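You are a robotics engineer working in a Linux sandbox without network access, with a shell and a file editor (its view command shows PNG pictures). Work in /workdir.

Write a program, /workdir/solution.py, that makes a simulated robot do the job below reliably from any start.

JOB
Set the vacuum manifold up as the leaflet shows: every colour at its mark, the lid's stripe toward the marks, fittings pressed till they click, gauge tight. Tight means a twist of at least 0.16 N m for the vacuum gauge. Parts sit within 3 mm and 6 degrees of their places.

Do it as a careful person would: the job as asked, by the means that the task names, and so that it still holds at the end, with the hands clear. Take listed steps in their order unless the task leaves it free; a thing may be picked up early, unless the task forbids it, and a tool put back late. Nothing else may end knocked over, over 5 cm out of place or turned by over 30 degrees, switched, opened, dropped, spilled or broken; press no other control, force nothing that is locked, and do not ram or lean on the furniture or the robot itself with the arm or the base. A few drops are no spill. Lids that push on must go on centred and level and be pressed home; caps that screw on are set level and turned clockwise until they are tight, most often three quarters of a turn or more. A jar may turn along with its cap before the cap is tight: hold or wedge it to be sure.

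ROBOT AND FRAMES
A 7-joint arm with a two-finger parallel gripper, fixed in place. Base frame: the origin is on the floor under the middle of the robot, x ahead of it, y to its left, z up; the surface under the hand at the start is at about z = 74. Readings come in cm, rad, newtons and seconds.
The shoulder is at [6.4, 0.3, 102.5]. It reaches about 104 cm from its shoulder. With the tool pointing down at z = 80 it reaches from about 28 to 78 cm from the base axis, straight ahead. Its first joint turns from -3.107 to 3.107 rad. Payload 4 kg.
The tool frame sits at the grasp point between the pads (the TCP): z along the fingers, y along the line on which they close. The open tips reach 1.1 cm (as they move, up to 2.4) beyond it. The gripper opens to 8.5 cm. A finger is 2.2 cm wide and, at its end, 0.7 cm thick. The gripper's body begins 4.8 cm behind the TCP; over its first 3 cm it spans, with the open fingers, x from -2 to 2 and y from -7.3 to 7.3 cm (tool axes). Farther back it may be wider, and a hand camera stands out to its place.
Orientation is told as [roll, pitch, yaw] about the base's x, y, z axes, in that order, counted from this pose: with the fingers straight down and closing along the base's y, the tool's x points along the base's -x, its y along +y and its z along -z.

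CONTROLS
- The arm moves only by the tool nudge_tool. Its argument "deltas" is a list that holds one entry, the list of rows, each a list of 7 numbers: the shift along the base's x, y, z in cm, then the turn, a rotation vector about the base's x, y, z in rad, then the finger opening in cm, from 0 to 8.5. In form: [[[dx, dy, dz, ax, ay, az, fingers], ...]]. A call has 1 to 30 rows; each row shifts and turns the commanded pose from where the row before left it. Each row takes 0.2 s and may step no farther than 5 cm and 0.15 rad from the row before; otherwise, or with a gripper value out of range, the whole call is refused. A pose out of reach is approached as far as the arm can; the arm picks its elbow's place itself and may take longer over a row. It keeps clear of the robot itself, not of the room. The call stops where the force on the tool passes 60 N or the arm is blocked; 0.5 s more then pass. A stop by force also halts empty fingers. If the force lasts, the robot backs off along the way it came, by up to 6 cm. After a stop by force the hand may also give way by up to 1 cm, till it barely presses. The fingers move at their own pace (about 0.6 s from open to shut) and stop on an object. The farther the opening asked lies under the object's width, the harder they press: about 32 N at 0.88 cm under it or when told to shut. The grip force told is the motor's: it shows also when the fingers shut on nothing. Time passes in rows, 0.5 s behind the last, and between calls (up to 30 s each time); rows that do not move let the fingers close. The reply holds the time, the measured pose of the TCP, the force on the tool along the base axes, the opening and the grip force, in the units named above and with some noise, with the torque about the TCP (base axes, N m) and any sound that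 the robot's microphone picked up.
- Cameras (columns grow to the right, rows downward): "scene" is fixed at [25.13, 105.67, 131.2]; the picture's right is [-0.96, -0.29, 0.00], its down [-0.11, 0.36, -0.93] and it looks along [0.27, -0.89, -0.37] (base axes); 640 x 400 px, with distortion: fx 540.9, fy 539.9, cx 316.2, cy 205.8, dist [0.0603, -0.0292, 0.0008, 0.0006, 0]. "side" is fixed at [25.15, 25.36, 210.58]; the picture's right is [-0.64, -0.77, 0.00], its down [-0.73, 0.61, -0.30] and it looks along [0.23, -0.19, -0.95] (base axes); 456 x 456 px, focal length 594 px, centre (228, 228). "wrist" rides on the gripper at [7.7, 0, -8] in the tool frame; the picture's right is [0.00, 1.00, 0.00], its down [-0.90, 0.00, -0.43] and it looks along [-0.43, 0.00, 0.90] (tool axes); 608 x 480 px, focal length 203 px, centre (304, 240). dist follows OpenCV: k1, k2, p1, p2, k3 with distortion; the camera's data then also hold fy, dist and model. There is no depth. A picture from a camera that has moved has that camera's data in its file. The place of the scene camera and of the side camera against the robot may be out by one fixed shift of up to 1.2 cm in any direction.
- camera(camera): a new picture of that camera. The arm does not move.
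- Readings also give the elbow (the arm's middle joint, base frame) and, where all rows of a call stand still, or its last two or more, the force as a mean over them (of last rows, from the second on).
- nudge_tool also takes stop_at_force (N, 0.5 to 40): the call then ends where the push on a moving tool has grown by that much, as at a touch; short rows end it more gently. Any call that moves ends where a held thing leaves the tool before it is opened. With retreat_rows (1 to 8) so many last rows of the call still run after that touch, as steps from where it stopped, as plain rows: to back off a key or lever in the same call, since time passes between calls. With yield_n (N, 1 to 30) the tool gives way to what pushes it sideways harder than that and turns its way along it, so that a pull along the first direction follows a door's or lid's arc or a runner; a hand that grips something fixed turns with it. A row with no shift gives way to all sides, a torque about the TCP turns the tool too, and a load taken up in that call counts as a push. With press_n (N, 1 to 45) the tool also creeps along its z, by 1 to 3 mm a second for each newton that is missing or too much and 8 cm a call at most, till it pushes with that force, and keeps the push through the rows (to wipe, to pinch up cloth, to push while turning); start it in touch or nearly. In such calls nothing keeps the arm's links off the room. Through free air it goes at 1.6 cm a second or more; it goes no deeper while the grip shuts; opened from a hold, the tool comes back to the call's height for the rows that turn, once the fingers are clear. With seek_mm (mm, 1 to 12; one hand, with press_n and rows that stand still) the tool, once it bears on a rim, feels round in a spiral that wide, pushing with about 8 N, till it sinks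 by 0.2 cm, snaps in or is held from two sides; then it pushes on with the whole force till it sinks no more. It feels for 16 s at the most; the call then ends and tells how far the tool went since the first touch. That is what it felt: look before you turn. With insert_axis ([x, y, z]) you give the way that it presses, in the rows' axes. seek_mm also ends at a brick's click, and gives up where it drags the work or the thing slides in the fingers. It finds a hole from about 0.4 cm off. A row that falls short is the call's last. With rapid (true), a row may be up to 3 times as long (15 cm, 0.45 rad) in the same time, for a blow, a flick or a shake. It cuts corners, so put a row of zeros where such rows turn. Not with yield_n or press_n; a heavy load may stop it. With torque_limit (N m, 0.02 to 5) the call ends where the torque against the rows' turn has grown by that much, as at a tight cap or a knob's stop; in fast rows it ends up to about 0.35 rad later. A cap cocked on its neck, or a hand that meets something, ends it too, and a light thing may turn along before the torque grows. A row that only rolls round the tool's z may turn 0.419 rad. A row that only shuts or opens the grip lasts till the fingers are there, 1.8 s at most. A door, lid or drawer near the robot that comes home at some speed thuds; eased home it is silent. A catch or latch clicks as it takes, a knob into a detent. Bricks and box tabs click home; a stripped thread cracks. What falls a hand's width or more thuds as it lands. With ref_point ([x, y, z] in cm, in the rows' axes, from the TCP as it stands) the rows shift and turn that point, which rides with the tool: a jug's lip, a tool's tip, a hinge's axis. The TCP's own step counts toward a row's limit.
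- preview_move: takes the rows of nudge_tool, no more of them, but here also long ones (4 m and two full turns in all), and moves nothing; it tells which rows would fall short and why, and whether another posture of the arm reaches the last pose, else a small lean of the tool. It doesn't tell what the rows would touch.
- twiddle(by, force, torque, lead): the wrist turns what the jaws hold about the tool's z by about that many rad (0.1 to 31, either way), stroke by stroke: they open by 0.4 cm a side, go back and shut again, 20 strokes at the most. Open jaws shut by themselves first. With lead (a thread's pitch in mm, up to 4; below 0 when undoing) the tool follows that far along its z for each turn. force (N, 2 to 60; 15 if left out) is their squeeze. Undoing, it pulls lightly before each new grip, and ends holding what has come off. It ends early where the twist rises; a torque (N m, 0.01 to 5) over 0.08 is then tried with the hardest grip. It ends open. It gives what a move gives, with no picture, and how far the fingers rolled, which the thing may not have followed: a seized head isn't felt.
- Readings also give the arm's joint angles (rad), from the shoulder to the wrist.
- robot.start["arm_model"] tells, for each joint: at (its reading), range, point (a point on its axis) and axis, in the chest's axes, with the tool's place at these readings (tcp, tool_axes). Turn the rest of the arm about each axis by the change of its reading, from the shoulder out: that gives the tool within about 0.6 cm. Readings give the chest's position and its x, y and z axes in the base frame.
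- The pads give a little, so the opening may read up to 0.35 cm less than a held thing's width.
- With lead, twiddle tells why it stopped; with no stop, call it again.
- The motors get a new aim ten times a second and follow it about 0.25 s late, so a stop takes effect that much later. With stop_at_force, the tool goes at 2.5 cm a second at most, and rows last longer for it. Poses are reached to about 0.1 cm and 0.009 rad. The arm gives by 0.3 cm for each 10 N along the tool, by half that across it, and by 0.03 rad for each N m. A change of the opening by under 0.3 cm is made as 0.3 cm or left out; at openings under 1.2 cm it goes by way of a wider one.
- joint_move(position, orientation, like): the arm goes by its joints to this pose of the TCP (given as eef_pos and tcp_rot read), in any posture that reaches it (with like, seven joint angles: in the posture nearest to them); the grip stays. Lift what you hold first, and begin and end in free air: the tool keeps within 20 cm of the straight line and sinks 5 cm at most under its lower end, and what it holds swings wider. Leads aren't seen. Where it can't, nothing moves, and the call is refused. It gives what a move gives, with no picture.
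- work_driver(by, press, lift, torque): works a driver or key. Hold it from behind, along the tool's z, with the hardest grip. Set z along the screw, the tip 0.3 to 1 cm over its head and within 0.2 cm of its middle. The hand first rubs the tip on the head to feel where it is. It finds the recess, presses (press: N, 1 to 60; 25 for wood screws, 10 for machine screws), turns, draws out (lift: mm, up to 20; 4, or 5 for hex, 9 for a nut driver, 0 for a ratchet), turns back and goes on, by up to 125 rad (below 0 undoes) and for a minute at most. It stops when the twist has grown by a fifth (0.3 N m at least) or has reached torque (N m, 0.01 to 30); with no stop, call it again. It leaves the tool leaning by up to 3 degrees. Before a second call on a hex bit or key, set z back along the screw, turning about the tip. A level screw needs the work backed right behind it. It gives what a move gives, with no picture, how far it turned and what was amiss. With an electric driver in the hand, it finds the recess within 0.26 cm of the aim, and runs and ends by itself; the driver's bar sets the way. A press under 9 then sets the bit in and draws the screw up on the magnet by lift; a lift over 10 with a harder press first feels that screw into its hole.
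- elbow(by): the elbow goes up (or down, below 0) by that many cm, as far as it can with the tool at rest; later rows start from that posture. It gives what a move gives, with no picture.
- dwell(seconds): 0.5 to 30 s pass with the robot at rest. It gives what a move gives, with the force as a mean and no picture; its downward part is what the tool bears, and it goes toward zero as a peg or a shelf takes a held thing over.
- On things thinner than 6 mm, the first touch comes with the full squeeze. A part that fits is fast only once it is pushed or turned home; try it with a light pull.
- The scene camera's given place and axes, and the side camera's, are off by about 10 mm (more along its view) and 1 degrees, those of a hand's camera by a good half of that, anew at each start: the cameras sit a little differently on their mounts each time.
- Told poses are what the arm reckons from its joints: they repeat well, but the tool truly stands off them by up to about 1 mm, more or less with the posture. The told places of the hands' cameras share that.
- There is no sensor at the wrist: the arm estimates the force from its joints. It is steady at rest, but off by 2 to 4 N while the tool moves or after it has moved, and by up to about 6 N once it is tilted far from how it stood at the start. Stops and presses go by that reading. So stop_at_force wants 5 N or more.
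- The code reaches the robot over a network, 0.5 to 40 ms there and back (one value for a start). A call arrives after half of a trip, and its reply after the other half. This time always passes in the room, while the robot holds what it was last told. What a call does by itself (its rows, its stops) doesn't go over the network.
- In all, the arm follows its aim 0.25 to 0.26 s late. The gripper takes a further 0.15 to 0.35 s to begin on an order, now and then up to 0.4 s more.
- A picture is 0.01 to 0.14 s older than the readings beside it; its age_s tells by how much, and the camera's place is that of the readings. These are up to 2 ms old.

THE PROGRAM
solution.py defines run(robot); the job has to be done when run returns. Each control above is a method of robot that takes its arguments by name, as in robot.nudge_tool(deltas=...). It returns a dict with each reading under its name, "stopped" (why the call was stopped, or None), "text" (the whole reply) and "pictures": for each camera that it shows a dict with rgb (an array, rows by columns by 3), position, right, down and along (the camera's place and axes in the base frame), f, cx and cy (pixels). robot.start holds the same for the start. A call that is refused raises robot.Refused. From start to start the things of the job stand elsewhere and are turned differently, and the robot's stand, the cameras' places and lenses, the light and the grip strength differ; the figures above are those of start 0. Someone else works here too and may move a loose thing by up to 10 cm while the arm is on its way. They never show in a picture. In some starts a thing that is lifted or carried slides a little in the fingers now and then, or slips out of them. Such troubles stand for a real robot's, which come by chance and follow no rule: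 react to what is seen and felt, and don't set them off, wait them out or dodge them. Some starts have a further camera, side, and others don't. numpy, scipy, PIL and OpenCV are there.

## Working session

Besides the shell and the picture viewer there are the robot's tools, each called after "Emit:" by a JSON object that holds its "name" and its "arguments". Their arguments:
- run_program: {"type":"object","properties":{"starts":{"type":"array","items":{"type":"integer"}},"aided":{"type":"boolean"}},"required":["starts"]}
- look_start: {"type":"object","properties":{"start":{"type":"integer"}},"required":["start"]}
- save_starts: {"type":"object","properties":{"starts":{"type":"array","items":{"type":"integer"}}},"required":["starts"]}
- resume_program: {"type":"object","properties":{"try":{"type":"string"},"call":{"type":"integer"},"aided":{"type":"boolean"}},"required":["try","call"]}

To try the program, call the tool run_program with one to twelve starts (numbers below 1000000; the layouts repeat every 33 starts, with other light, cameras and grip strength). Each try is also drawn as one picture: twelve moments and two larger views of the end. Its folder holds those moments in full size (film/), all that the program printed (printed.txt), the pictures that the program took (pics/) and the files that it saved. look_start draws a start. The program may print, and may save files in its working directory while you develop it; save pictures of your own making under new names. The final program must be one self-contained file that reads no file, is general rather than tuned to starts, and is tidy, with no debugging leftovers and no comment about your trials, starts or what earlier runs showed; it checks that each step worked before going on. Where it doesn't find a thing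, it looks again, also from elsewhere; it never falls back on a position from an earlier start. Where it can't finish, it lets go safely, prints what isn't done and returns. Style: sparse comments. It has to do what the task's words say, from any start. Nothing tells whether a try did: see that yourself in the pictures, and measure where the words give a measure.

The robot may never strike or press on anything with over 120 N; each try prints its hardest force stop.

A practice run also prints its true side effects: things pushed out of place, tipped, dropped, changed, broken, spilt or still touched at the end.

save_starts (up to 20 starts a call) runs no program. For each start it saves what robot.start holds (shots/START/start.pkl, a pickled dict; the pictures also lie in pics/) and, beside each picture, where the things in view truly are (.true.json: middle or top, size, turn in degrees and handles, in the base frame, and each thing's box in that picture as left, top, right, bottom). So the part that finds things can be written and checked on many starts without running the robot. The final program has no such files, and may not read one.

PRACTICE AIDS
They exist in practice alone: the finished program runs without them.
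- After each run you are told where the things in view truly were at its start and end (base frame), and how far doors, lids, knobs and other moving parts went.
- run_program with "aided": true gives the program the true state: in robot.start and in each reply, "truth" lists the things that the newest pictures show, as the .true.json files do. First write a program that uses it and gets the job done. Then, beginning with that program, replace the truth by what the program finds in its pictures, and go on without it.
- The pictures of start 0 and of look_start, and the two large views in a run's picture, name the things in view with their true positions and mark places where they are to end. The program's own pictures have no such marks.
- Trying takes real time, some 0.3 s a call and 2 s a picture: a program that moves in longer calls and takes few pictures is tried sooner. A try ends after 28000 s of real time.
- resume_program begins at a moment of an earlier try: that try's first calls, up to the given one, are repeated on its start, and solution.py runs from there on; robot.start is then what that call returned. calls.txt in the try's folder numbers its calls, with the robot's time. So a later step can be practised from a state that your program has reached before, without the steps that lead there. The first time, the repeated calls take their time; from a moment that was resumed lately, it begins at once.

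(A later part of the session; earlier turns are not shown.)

```bash
cd /workdir; ls; wc -l src/*; cat dev/mk.sh; ls runs 2>/dev/null | tail -20
```

```text
__pycache__
dev
lg.sh
mont.py
pics
pr.sh
runs
shots
sm.sh
solution.py
src
start0
tr.py
v
vp.py
    88 src/a_head.py
   110 src/b_const.py
   271 src/c_vision.py
   374 src/d_models.py
   188 src/e_arm.py
   434 src/f_find.py
   444 src/g_job.py
   497 src/h_steps.py
     9 src/z_main.py
  2415 total
#!/bin/bash
# mk.sh UPTO [resume state]
cd /workdir/dev; R=None; [ -n "$2" ] && R="'$(ls /workdir/runs/$2*/state_$3.pkl)'"
(cat ../src/[a-y]_*.py; echo "UPTO=$1; RESUME=$R"; cat z_dbg.py ${RUN:-z_run.py}) > /workdir/solution.py; python3 -m py_compile /workdir/solution.py
028_start7
029_start7
030_start7
031_start7
032_start0
032_start12
032_start15
032_start2
032_start22
032_start4
032_start9
033_start7
034_start7
035_start37
035_start42
035_start45
035_start48
035_start55
035_start56
035_start58
```

```bash
cd /workdir; cat src/a_head.py src/b_const.py src/d_models.py
```

```text
"""Sets up the vacuum manifold: gauge, rack, tubes, lid, stopcocks and plug, filter columns."""
import re
from collections import Counter
from contextlib import suppress
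from copy import copy
from functools import lru_cache, reduce
from itertools import combinations, islice, product

import cv2
import numpy as np
from scipy.optimize import least_squares
from scipy.spatial import ConvexHull
from scipy.spatial.transform import Rotation

PI = np.pi
X, Y, Z = np.eye(3)
DOWN = np.diag([-1.0, 1.0, -1.0])
deg = np.radians


def unit(v):
    v = np.asarray(v, float)
    return v / np.linalg.norm(v)


def turn(w):
    return cv2.Rodrigues(np.asarray(w, float))[0]


def rotvec(R):
    return Rotation.from_matrix(R).as_rotvec()


def wrap(a):
    return (a + PI) % (2 * PI) - PI


def heading(v):
    return np.arctan2(v[1], v[0])


def level(angle):
    return np.array([np.cos(angle), np.sin(angle), 0.0])


def between(a, b):
    return np.arccos(np.clip(unit(a) @ unit(b), -1, 1))


def align(a, b):
    """The shortest rotation that takes direction a to direction b."""
    c = np.cross(a, b)
    n = np.linalg.norm(c)
    return turn(c / n * between(a, b)) if n > 1e-9 else np.eye(3)


class Pose:
    def __init__(self, p=(0, 0, 0), R=np.eye(3)):
        self.p, self.R = np.array(p, float), np.array(R, float)

    def __call__(self, points):
        return np.asarray(points, float) @ self.R.T + self.p

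    def __mul__(self, other):
        return Pose(self(other.p), self.R @ other.R)

    def __add__(self, shift):
        return Pose(self.p + shift, self.R)

    def inv(self):
        return Pose(-self.p @ self.R, self.R.T)

    def moved(self, twist):
        """Shifted by twist[:3] and turned about its origin by twist[3:], both in the outer axes."""
        return Pose(self.p + twist[:3], turn(twist[3:]) @ self.R)

    def twist_to(self, other):
        return np.r_[other.p - self.p, rotvec(other.R @ self.R.T)]

    @property
    def yaw(self):
        return heading(self.R[:, 0])


def flat(p, yaw=0.0):
    return Pose(p, turn(Z * yaw))


# ---------------------------------------------------------------- the hand (tool frame, cm)

TABLE = 74.0
GIVE = 0.2  # floors count as this much lower, so that a finger may come nearer to them than to other things


def ring(radius, z, x=0.0, y=0.0, n=20):
    a = np.arange(n) * 2 * PI / n
    radius *= 1 + (PI / n) ** 2 / 3
    return np.c_[x + radius * np.cos(a), y + radius * np.sin(a), np.full(n, z)]


def corners(lo, hi):
    return np.unique([[x, y, z] for x in (lo[0], hi[0]) for y in (lo[1], hi[1]) for z in (lo[2], hi[2])], axis=0)


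def lattice(*axes):
    return np.stack(np.meshgrid(*axes, indexing="ij"), -1)


def finger_tip(opening):
    return np.sqrt(5.749 ** 2 - (opening / 2 - 0.57) ** 2) - 3.3


def finger_solids(opening):
    """Convex pieces that cover the fingers and the palm."""
    w, tip = opening / 2, finger_tip(opening)
    half = [corners((-1.1, w, tip - 3.75), (1.1, w + 0.7, tip)),
            corners((-0.75, w + 0.7, tip - 3.75), (0.75, w + 1.33, tip - 0.55)),
            np.r_[corners((-1.4, w + 0.2, tip - 4.9), (1.4, w + 1.6, tip - 3.6)), corners((-1.4, w + 2.0, tip - 5.7), (1.4, w + 3.1, tip - 4.5))],
            np.r_[corners((-1.95, w + 0.1, tip - 5.0), (1.95, w + 1.4, tip - 3.85)), corners((-1.95, 0.7, -8.3), (1.95, 1.9, -7.2))],
            np.r_[corners((-1.2, w + 1.9, tip - 5.7), (1.2, w + 3.2, tip - 4.5)), corners((-1.2, 3.0, -9.0), (1.2, w / 2 + 5.2, -7.0))]]
    palm = np.r_[corners((-1.9, -1.9, -4.8), (1.9, 1.9, -4.8)), corners((-3.2, -4.0, -9), (3.2, 4.0, -7.8))]
    return half + [solid * (1, -1, 1) for solid in half] + [palm]


WRIST_SOLIDS = [np.r_[ring(4.0, -8.5, n=12), ring(4.6, -15, n=12), ring(4.6, -35, n=12)],
                corners((6.0, -2.2, -11.5), (10.2, 2.2, -7.0)), corners((3, -1.5, -13), (9, 1.5, -10)),
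                corners((3, -4.8, -17.5), (8.3, 4.8, -13.7)), corners((-5.7, -2, -14.2), (-3, 2, -10.8))]


def skin(solid, spacing):
    """Points spread over the surface of a convex solid."""
    points = []
    for a, b, c in solid[ConvexHull(solid).simplices]:
        n = int(max(np.linalg.norm(b - a), np.linalg.norm(c - a), np.linalg.norm(c - b)) / spacing * 2) + 1
        i, j = np.nonzero(np.add.outer(np.arange(n + 1), np.arange(n + 1)) <= n)
        points.append(a + np.outer(i / n, b - a) + np.outer(j / n, c - a))
    points = np.concatenate([solid] + points)
    return np.r_[solid, points[np.unique(np.round(points / spacing), axis=0, return_index=True)[1]]]


@lru_cache(None)
def hand_points(opening):
    """Points on the finger ends, and points on the rest of the hand."""
    solids = finger_solids(opening)
    ends = [solids[k] for k in (0, 1, 5, 6)]
    rest = [solids[k] for k in (2, 3, 4, 7, 8, 9, 10)] + WRIST_SOLIDS
    return np.concatenate([skin(s, 0.4) for s in ends]), np.concatenate([skin(s, 1.0 if s[:, 2].min() > -12 else 1.8) for s in rest])


class Box:
    def __init__(self, pose, lo, hi):
        self.pose, self.half = pose * Pose(np.add(lo, hi) / 2), np.abs(np.subtract(hi, lo)) / 2
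        reach = np.abs(self.pose.R) @ self.half
        self.lo, self.hi = self.pose.p - reach, self.pose.p + reach

    def outside(self, local):
        return np.abs(local) - self.half

    def distance(self, points):
        d = self.outside((points - self.pose.p) @ self.pose.R)
        return np.sqrt(np.maximum(d, 0) ** 2 @ np.ones(d.shape[-1])) + np.minimum(reduce(np.maximum, d.T).T, 0)

    def hides(self, points, eye):
        o = (eye - self.pose.p) @ self.pose.R
        d = (points - eye) @ self.pose.R + 1e-9
        a, b = (-self.half - o) / d, (self.half - o) / d
        near, far = reduce(np.maximum, np.minimum(a, b).T).T, reduce(np.minimum, np.maximum(a, b).T).T
        return (near < far) & (near < 0.985) & (far > 0)


class Rod(Box):
    def __init__(self, pose, z0, z1, radius):
        super().__init__(pose, (-radius, -radius, z0), (radius, radius, z1))

    def outside(self, local):
        return np.stack([np.hypot(local[..., 0], local[..., 1]), np.abs(local[..., 2])], -1) - self.half[1:]


class Obstacles:
    def __init__(self, solids, floor=TABLE - GIVE):
        self.solids, self.floor = solids, floor
        self.lo, self.hi = (np.reshape([getattr(s, end) for s in solids], (-1, 3)) for end in ("lo", "hi"))

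    def gap(self, points, cap=1.5):
        """How far the points keep from the table and the solids, up to the cap."""
        gap = min(cap, points[:, 2].min() - self.floor)
        for k in np.nonzero(((self.lo < points.max(0) + cap) & (self.hi > points.min(0) - cap)).all(1))[0]:
            near = points[points[:, 2] < self.hi[k, 2] + cap]
            near = near[((near > self.lo[k] - cap) & (near < self.hi[k] + cap)).all(1)]
            if len(near):
                gap = min(gap, self.solids[k].distance(near).min())
        return gap

    def hand_gap(self, pose, opening, cap=1.5):
        ends, rest = hand_points(round(opening, 1))
        return min(self.gap(pose(ends), cap), self.gap(pose(rest), cap + 0.25) - 0.25)


# ---------------------------------------------------------------- the things (cm; round parts: origin at the tip, z to the top)

ORDER = ["red", "yellow", "green", "dark", "blue", "purple"]
COLOURS = [c for c in ORDER if c != "dark"]
PLACES = (np.arange(6) - 2.5) * 3.3
MARK_Y, MARK_Z, RIM_Z, GAUGE_PORT = -4.5, 0.82, 10.2, np.array([16.0, 0.0, 7.1])
LIP, LID_TOP, PORT_TOP, LUER = 0.6, 1.87, 2.67, 0.78
TANK_FLOOR, RACK_TOP, TAB_TOP, TRAY_TOP = 1.35, 2.6, 7.88, 1.05
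FACET = PI / 8  # a stopcock's head has sixteen sides
SIGHT_ANGLES = np.linspace(0, PI, 37)


def patch(x, y, z, half_x, half_y, kind, **more):
    return Shape(corners((x - half_x, y - half_y, z), (x + half_x, y + half_y, z)), kind, normal=Z, **more)


def hole(radius, x, y, z, on):
    return Shape(ring(radius, z, x, y), "darker", normal=Z, on=on)


def grid(x0, x1, y0, y1):
    return np.array([(x, y) for x in np.arange(x0, x1 + 0.01, 0.5) for y in np.arange(y0, y1 + 0.01, 0.5)])


def border(x0, x1, y0, y1):
    return np.r_[grid(x0, x0, y0, y1), grid(x1, x1, y0, y1), grid(x0, x1, y0, y0), grid(x0, x1, y1, y1)]


def samples(colour, *drums, ends=()):
    """Points on and beside drums (kind, z0, z1, radius), x toward the eye, with the surface that is wanted (+) or not wanted (-) there.
    Each has a weight for every angle between the axis and the eye."""
    rows = [(kind, sign, point, face) for kind, sign, radius, z, face in ends for point in ring(radius, z, n=6)]
    for kind, z0, z1, r in drums:
        for z in np.linspace(z0 + 0.2, z1 - 0.2, 3 if r > 0.3 else 1):
            own = 1.0 if kind == colour else 0.6
            for side in (-1, 1) if kind != "any" else ():
                rows += [(kind, own, (0.8 * r, side * 0.6 * r, z), 0), (kind, -own * 0.7, (0, side * (r + 0.3), z), 0)]
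            rows += [(colour, -1.0, (r, 0, z), 0)] * (kind != colour)
    rows += [(colour, -1.0, (0, 0, z), 0) for z in (drums[0][1] - 0.5, drums[-1][2] + 0.5)]
    kinds, signs, points, faces = (np.array(column) for column in zip(*rows))
    sin, cos = np.sin(SIGHT_ANGLES), np.cos(SIGHT_ANGLES)
    weights = np.c_[np.hypot(sin, 0.1), ramp(cos, 0.1, 0.5), ramp(-cos, 0.1, 0.5)][:, faces] * np.abs(signs)
    x, y, z = np.moveaxis(points + np.arange(0.15, 8, 0.1)[:, None, None, None] * np.c_[sin, 0 * sin, cos][:, None], -1, 0)
    for _, z0, z1, r in drums:
        weights *= ~((z > z0) & (z < z1) & (np.hypot(x, y) < 0.97 * r)).any(0)
    return [(kind, signs[kinds == kind] > 0, points[kinds == kind], weights[:, kinds == kind]) for kind in np.unique(kinds)]


MARKS = [patch(x, MARK_Y, MARK_Z, 1.04, 0.74, c) for x, c in zip(PLACES, ORDER)]
BAR_HOLES = (np.arange(5) - 2) * 4.2
BARS = [(0.0, 1.2, 2.27), (8.0, 1.55, 4.45), (16.0, 1.55, 3.95)]
HOLDERS = [(-8.5, 6.0, 1.27, 2.25, 0.27), (-8.2, -3.0, 2.06, 2.46, 0.5)]


class Grip:
    """A way to take a thing: the tool's pose in the thing's frame, the width between the pads, how deep they reach, and a cost."""

    def __init__(self, end, along, closing, width, contact, cost, rough=False, by_rim=False):
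        self.pose = Pose(end - finger_tip(width) * along, np.c_[np.cross(closing, along), closing, along])
        self.width, self.contact, self.cost, self.rough, self.by_rim = width, contact, cost, rough, by_rim


def round_grips(thing, lows, high, frame=Pose()):
    """Grips whose pads touch a round thing's sides from the height `low` upward."""
    up = (thing.pose * frame).R[2]
    standing = abs(up[2]) > 0.9
    rolls = [(a, 0) for a in range(0, 360, 15)] if standing else [(np.degrees(heading(up)) + a, abs(a) / 30) for a in (0, -15, 15, -30, 30)]
    grips = []
    for (roll, roll_cost), slant, (rank, low) in product(rolls, deg([0.01, 8, 16, 25, 35, 45, 53, 60, 68, 78, 89]), enumerate(lows)):
        out, sin, cos = level(deg(roll)), np.sin(slant), np.cos(slant)
        along, across = -cos * Z - sin * out, sin * Z - cos * out
        if along @ up > -0.35:
            continue
        best = max(0.8, (1.1 + min(high - low, 1.5) / 2 * sin) * cos)
        for depth in [best] + [d for d in (thing.radius - 0.13, thing.radius - 0.26) if d < best and not standing]:
            corner = low + min(depth * sin / cos, (2.2 - depth * cos) / sin)
            touch = min(corner + depth * cos / sin, high) - low
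            cost = roll_cost + 0.15 * rank + 2 * max(0, 0.5 - depth) + max(0, 1 - touch) + slant + 0.5 * max(0, 0.6 + along @ up)
            for side in (1, -1) if touch > 0.72 else ():
                end = corner * Z - depth * out - 1.1 * across
                closing = frame.R @ np.cross(along, across) * side
                grips.append(Grip(frame(end), frame.R @ along, closing, thing.width, touch if standing else depth, cost + 0.5 * sin * (side < 0)))
    ledges = thing.ledges()

    def clear(grip):
        x, y, z = grip.pose.inv()(ledges).T
        return not np.any((abs(x) < 1.12) & (abs(y) > grip.width / 2 + 0.05) & (z < finger_tip(grip.width) + 0.02))

    return [grip for grip in grips if clear(grip)]


def rough_grips(thing):
    """Grips from above that straddle a lying thing in any direction; it may turn as the fingers shut."""
    body, grips = thing.body, []
    core = thing.pose(np.outer(np.linspace(0, thing.length, 21), Z))
    long = thing.length > 2 * thing.radius + 3
    anchors = core[[10, 6, 14, 17]] if long else [thing.pose(Z * (thing.length / 2 + 0.25))]
    for spin, lean, (rank, anchor), aside in product(deg(np.arange(0, 360, 7.5)), deg([0, 7, 14]), enumerate(anchors), (0, -0.4, 0.4, -0.75, 0.75)):
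        frame = Pose(anchor, aimed(heading(thing.pose.R[:, 2]) + spin, lean, heading(anchor - SHOULDER))) * Pose(aside * X)
        (x, y, _), (core_x, _, core_z) = frame.inv()(body).T, frame.inv()(core).T
        askew, within = abs(np.sin(2 * spin)), abs(core_x) < 1.0
        if long and not (within.all() or abs(np.sin(spin)) < 0.45 and abs(aside) < 0.1) or rank and within.all():
            continue
        lo, hi = y[abs(x) < 1.25].min(), y[abs(x) < 1.25].max()
        for depth in (thing.radius - 0.13, 0.35):
            end = frame((0, (lo + hi) / 2, core_z[within].max() + min(depth, 0.8)))
            cost = 2.5 + askew + abs(aside) + 2 * lean + 0.2 * rank + 2 * max(0, 0.5 - depth)
            grips.append(Grip(thing.pose.inv()(end), *(frame.R.T @ thing.pose.R)[[2, 1]], hi - lo, 0.8, cost, rough=True))
    return grips


def flat_grips(normal, width, top, points, own=()):
    """Grips on two flat faces, with the pads' ends a little below the points."""
    grips = []
    for point, lean, side in product(points, deg(np.arange(-63, 64, 7)), (1, -1)):
        along = turn(normal * lean) @ -Z
        end = np.array(point) + along * (1.1 - 1.1 * abs(np.sin(lean))) / np.cos(lean)
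        grips.append(Grip(end, along, normal * side, width, top - point[2] + 1.1, abs(lean) + 0.15 * abs(point[0]) + 0.2 * (point[2] - points[0][2])))
    return [grip for grip in grips if not own or Obstacles(own, -99).hand_gap(grip.pose, width + 1) > 0.3]


class Thing:
    """Something on the table: its picture model, its solid body, and how it can rest."""

    length, radius, pivot, keys = 0.0, 0.0, (0, 0, 0), ()
    colour, spin, least, sure, pitches, facing = None, 1e-4, 0.33, 0.2, (90, 0, -20, 20), 180
    slope = 0.0  # of the axis, when it lies on a level floor

    def __init__(self, name):
        self.name, self.pose, self.merit, self.seat, self.done = name, None, 0.0, None, False
        self.last = None  # where it was before it went missing

    def rides_on(self, other):
        return self is other or self.done and self.seat.parent.rides_on(other)

    def stays(self, pose):
        return bool(self.pose) and np.linalg.norm(pose(self.pivot) - self.centre) < 1

    def plumb(self, pose):
        """The nearest pose in which the thing stands upright."""
        return Pose(pose(self.pivot), align(pose.R[:, 2], Z) @ pose.R) * Pose(-np.array(self.pivot))

    def laid(self, pose, floor):
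        """The nearest pose in which a round thing lies on a level floor."""
        axis = unit(level(heading(pose.R[:, 2])) + self.slope * Z)
        middle = np.r_[pose(self.pivot)[:2], floor + self.radius + 3 * self.slope]
        return Pose(middle, align(pose.R[:, 2], axis) @ pose.R) * Pose(-np.array(self.pivot))

    def solids(self, pose):
        return [Rod(pose, 0, 0.8, 0.2), Rod(pose, 0.8, self.length, self.radius)]

    def opaque(self, pose):
        return self.solids(pose)

    @lru_cache(None)
    def hull(self):
        return np.concatenate([skin(shape.points, 1.0) for shape in self.model if shape.normal is None])

    def ledges(self):
        """Points that stand out from the grip zone and must stay out from between the pads."""
        return np.zeros((0, 3))

    def grips(self):
        """Ways to take a round thing across its axis, with the hand toward its top."""
        return round_grips(self, self.lows, self.high)

    def top_grips(self):
        return [grip for grip in self.grips() if grip.pose.R[2, 2] < -0.999]

    def spare_grips(self):
        """Further ways to take it, good enough to lay it elsewhere."""
        lows = [self.length - self.high + 0.2] + list(np.arange(self.length - self.high + 1, self.length - 2.5, 1.2))
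        over = Pose((0, 0, self.length), DOWN)
        rough = rough_grips(self) if abs(self.pose.R[2, 2]) < 0.8 else []
        return round_grips(self, lows, self.length - 0.9, over) + self.grips() + [grip for grip in rough if grip.width < OPEN - 0.3]

    @property
    def body(self):
        return self.pose(self.hull())

    @property
    def centre(self):
        return self.pose(self.pivot)

    @property
    def upright(self):
        return self.pose.R[2, 2] > 0.93


class Stopcock(Thing):
    length, radius, pivot, spin = 3.2, 0.61, (0, 0, 1.55), 0.3
    width, lows, high = 1.15, (2.32,), 3.2
    least, sure, pitches = 0.45, 0.35, (90, -90, 0, -30, 30, 62)
    slots = [(BARS[0][0], y, 1.5) for y in BAR_HOLES]

    def __init__(self, colour):
        super().__init__(colour + " stopcock")
        self.colour, self.keys = colour, [(colour, self.pivot)]
        self.model = [drum("pale", 0, 0.8, 0.2), drum(colour, 0.8, 2.25, 0.6), drum("pale", 2.25, 3.18, 0.575),
                      Shape(corners((0.5, -0.12, 0.87), (1.19, 0.12, 2.27)), colour), hole(0.23, 0, 0, 3.18, on=2)]
        self.samples = samples(colour, ("pale", 0.2, 0.8, 0.2), (colour, 0.8, 2.25, 0.6), ("pale", 2.25, 3.2, 0.57),
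                               ends=[("pale", 0.25, 0.42, 3.2, 1), ("pale", -0.15, 0.03, 3.2, 1)])

    def solids(self, pose):
        return super().solids(pose) + [Box(pose, (0, -0.1, 0.9), (1.2, 0.1, 2.25))]

    def ledges(self):
        return lattice([0.8, 1.17], [0], [0.95, 1.4, 1.85, 2.25]).reshape(-1, 3)


class Column(Thing):
    length, radius, pivot, least = 7.0, 0.76, (0, 0, 4.5), 0.42
    slope, pitches = 0.037, (90, 72, 0, -20, 20)
    width, lows, high = 1.5, (3.4, 4.2, 2.6, 4.9, 1.8), 6.8
    slots = [(BARS[1][0], y, 1.4) for y in BAR_HOLES]

    def __init__(self, colour):
        super().__init__(colour + " column")
        self.colour, self.keys = colour, [(colour, (0, 0, 5.6))]
        tip = Shape(np.r_[ring(0.09, 0.02), ring(0.18, 0.18), ring(0.19, 0.8)], "pale")
        self.model = [tip, drum("pale", 0.8, 1.24, 0.32, 0.73), drum("pale", 1.24, 4.46, 0.74), drum(colour, 4.46, 6.6, 0.755), drum(colour, 6.8, 7.0, 0.95),
                      Shape(ring(0.77, 7.0), "lighter", normal=Z, on=4)]
        self.samples = samples(colour, ("pale", 0.2, 0.8, 0.2), ("pale", 1.2, 3.2, 0.74), ("any", 3.2, 4.4, 0.74), (colour, 4.5, 6.9, 0.75),
                               ends=[(colour, 0.5, 0.8, 7.0, 1)])

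    def solids(self, pose):
        return super().solids(pose) + [Rod(pose, 6.75, 7.0, 0.95)]

    def ledges(self):
        return ring(0.95, 6.8)

    def top_grips(self):
        ways = [(turn(level(a) * lean) @ -Z, level(a), abs(lean)) for lean in deg([0, 10, -10, 20, -20]) for a in deg(np.arange(0, 360, 15))]
        return [Grip(6.9 * Z + 1.5 * along, along, closing, 1.9, 1.5, 6 * lean, by_rim=True) for along, closing, lean in ways]

    def grips(self):
        return self.top_grips() if self.upright else super().grips()


class Tube(Thing):
    length, radius, pivot, least = 7.6, 0.78, (0, 0, 5.5), 0.28
    width, lows, high = 1.56, (5.7, 6.45, 4.7), 7.6
    slots = [(BARS[2][0], y, 1.4) for y in BAR_HOLES]

    def __init__(self, colour):
        super().__init__(colour + " tube")
        self.colour, self.keys = colour, [(colour, (0, 0, 6.2))]
        self.model = [drum("any", 0.3, 5.08, 0.77, weight=0.3), drum(colour, 5.08, 7.37, 0.78), drum("any", 7.37, 7.6, 0.77, weight=0.5)]
        self.samples = samples(colour, ("any", 2.5, 4.7, 0.77), (colour, 5.08, 7.37, 0.78))

    def solids(self, pose):
        return [Rod(pose, 0, self.length, self.radius)]


class Plug(Thing):
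    length, radius, pivot, colour, least = 2.4, 0.6, (0, 0, 1.6), "dark", 0.45
    width, lows, high = 1.2, (1.35, 1.6), 2.4
    slots = [(*HOLDERS[0][:2], 1.45)]
    keys, pitches, samples = [("dark", pivot)], Stopcock.pitches, samples("dark", ("dark", 0.2, 0.8, 0.2), ("dark", 0.8, 2.4, 0.6))
    model = [drum("dark", 0, 0.8, 0.2), drum("dark", 0.8, 2.4, 0.6)]


class Gauge(Thing):
    length, radius, pivot, least = 3.9, 2.05, (0, 0, 2.85), 0.42
    width, lows, high = 4.15, (2.0, 2.6), 3.9
    slots = [(*HOLDERS[1][:2], 1.3)]
    keys, pitches = [("pale", (0, 0, 3.9)), ("brass", (0, 0, 0.9)), ("dark", pivot)], (90, -90, -65, -40, 0, 42)
    model = [drum("dark", 1.8, 3.9, 2.02), Shape(ring(1.84, 3.9), "lighter", normal=Z, on=0), drum("brass", 0, 1.8, 0.39, 0.5, weight=0.7)]
    samples = samples("dark", ("dark", 1.8, 3.9, 2.02), ends=[("pale", 2, 1.3, 3.9, 1), ("pale", -1.5, 2.2, 3.8, 1), ("dark", 1, 1.5, 1.8, 2), ("brass", 1, 0.2, 0.3, 2)])

    def solids(self, pose):
        return [Rod(pose, 0, 1.8, 0.45), Rod(pose, 1.8, self.length, self.radius)]


class Rack(Thing):
    pivot, spin, least = (0, 0, 1.5), 0.2, 0.25
    model = [Shape(corners((-10.48, -2.22, 0), (10.48, 2.22, RACK_TOP)), "dark", weight=0.5),
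             Shape(corners((-0.27, -1.16, RACK_TOP), (0.27, 1.16, TAB_TOP)), "darker", on=0, weight=0.5)] + [hole(0.87, x, 0, RACK_TOP, on=0) for x in PLACES]
    probes = [("dark", 3.3, 0.5, grid(-10, 10, -1.5, 1.5)), ("dark", 3.3, 0.7, np.c_[PLACES, np.zeros(6)]), ("dark", 3.3, -1, border(-12.5, 12.5, -4.5, 4.5)),
              ("pale", 3.3, -1, grid(-10, 10, -1.5, 1.5)), ("table", 3.3, -1, grid(-10, 10, -1.5, 1.5))]
    floor = 0.7

    def solids(self, pose):
        return [Box(pose, (-10.52, -2.25, 0), (10.52, 2.25, RACK_TOP)), Box(pose, (-0.3, -1.16, 0), (0.3, 1.16, TAB_TOP))]

    def grips(self):
        return flat_grips(X, 0.65, TAB_TOP, [(0, 0, TAB_TOP - depth) for depth in (1.5, 0.55)])

    def spare_grips(self):
        return self.grips() + flat_grips(Y, 4.5, RACK_TOP, [(x, 0, 1.55) for x in (-8, -5.5, -3, 3, 5.5, 8)], self.solids(Pose())[1:])


class Lid(Thing):
    pivot, spin, least, sure = (0, 0, LID_TOP), 0.1, 0.5, 0.33
    model = [patch(0, 0, LID_TOP, 11.1, 2.88, "pale"), patch(0, -2.195, LID_TOP, 9.88, 0.275, "orange", on=0)] + [hole(0.22, x, 0, PORT_TOP, on=0) for x in PLACES]
    probes = [("orange", 2.9, 2, grid(-9.5, 9.5, -2.2, -2.2)), ("pale", 2.9, 1, grid(-10.5, 10.5, -1, 2)), ("pale", 2.9, -1, border(-12.5, 12.5, -4.5, 4.5))]
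    floor = TRAY_TOP

    def hull(self):
        return skin(corners((-11.2, -2.9, 0), (11.2, 2.9, PORT_TOP)), 1.0)

    def solids(self, pose):
        return [Box(pose, (-11.2, -2.9, 0), (11.2, 2.9, LID_TOP))] + [Rod(pose * Pose((x, 0, 0)), 0, PORT_TOP, 0.6) for x in PLACES]

    def dressed(self, riders):
        """The picture model of the stripe, the open ports and the parts that sit on the lid."""
        poses = {t: self.pose.inv() * t.pose for t in riders}
        model = [Shape(s.points, s.kind, Z) for s in self.model[1:] if all(np.hypot(*(s.centre - pose.p)[:2]) > 1 for pose in poses.values())]
        for thing, pose in poses.items():
            model += [Shape(pose(s.points), s.kind, s.normal, None if s.on is None else s.on + len(model) - 1, 0.4) for s in thing.model[1:]]
        return model

    def grips(self):
        return flat_grips(Y, 5.8, LID_TOP, [(x, 0, 1.85) for x in (0, -2.5, 2.5, -5, 5)])

    spare_grips = grips


class PartsTray(Thing):
    model = [Shape(corners((-4.95, -11.5, 0), (20, 11.5, 1.0)), "darker")] + [patch(x, 0, z, w, 10.56, "lighter", on=0) for x, w, z in BARS]
    model += [hole(r, x, y, z, on=0) for (x, w, z), r in zip(BARS, (0.23, 0.8)) for y in BAR_HOLES]
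    probes = [("pale", z, 0.7, grid(x - 1, x + 1, -10, 10)) for x, w, z in BARS]
    probes += [("grey", 1, 0.4, grid(x - 1, x + 1, -10, 10)) for x in (-3, 4, 12)] + [("table", 0.5, 1, border(-6.5, 21.5, -13, 13))]
    floor = 0.0

    def solids(self, pose):
        return [Box(pose, (-5, -11.5, 0), (20, 11.5, TRAY_TOP - GIVE))] + self.opaque(pose)

    def opaque(self, pose):
        return [Box(pose, (x - w, -10.6, 0), (x + w, 10.6, z)) for x, w, z in BARS]


class LidTray(Thing):
    model = [Shape(corners((-13.52, -12.52, 0), (13.52, 12.52, 1.0)), "darker")]
    model += [s for x, y, w, z, r in HOLDERS for s in (patch(x, y, z, w, w, "lighter", on=0), hole(r, x, y, z, on=0))]
    probes = [("grey", 1, 1, border(-12.5, 12.5, -11.5, 11.5)), ("table", 0.5, 1, border(-15, 15, -14, 14)),
              ("table", 0.5, -3, grid(-13, 13, -12, 12))]
    probes += [("pale", z, 0.2, grid(x - w + 0.3, x + w - 0.3, y - w + 0.3, y + w - 0.3)) for x, y, w, z, r in HOLDERS]
    floor = 0.0

    def solids(self, pose):
        return [Box(pose, (-13.55, -12.55, 0), (13.55, 12.55, TRAY_TOP - GIVE))] + self.opaque(pose)

    def opaque(self, pose):
        return [Box(pose, (x - w, y - w, 0), (x + w, y + w, z)) for x, y, w, z, r in HOLDERS]


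class Leaflet(Thing):
    model, floor, facing = None, 0.0, 45
    probes = [("pale", 0.5, 1, grid(0.5, 8, -20, 20)), ("table", 0, 1, grid(-3, -0.5, -22, 22)), ("table", 0, -1, grid(0.5, 8, -20, 20)),
              ("table", 0, 0.3, np.r_[grid(0, 1.5, -25, -22), grid(0, 1.5, 22, 25)])]

    def solids(self, pose):
        return [Box(pose * Pose(R=turn(Y * deg(22))), (-0.5, -23, -1), (14, 23, 32))]


class Tank(Thing):
    model = [patch(3.185, -0.325, 0.8, 15.385, 5.385, "lighter", weight=0.2), patch(16.0, 0, 5.9, 1.95, 1.95, "dark"), hole(0.44, *GAUGE_PORT, on=1)]
    model += [Shape(mark.points, mark.kind, Z, on=0) for mark in MARKS]
    plate = (-12.5, -5.9, 0), (18.6, 5.2, MARK_Z)

    def solids(self, pose):
        walls = [Box(pose, (-11.2, s * 2.4, 0), (11.2, s * 2.9, RIM_Z)) for s in (-1, 1)]
        walls += [Box(pose, (s * 10.7, -2.9, 0), (s * 11.2, 2.9, RIM_Z)) for s in (-1, 1)]
        return walls + self.opaque(pose) + [Box(pose, (11.2, -2, 0), (18, 5, 5.9)), Box(pose, *self.plate)]

    def opaque(self, pose):
        return [Box(pose, (14, -2, 0), (18, 2, 5.9)), Box(pose, (15.1, -0.9, 0), (16.9, 0.9, 7.1))]

    def flats(self, kind):
        """The mark of a colour, or else the whole base plate."""
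        return [Box(self.pose, mark.points.min(0), mark.points.max(0)) for mark in MARKS if mark.kind == kind] or [Box(self.pose, *self.plate)]
```

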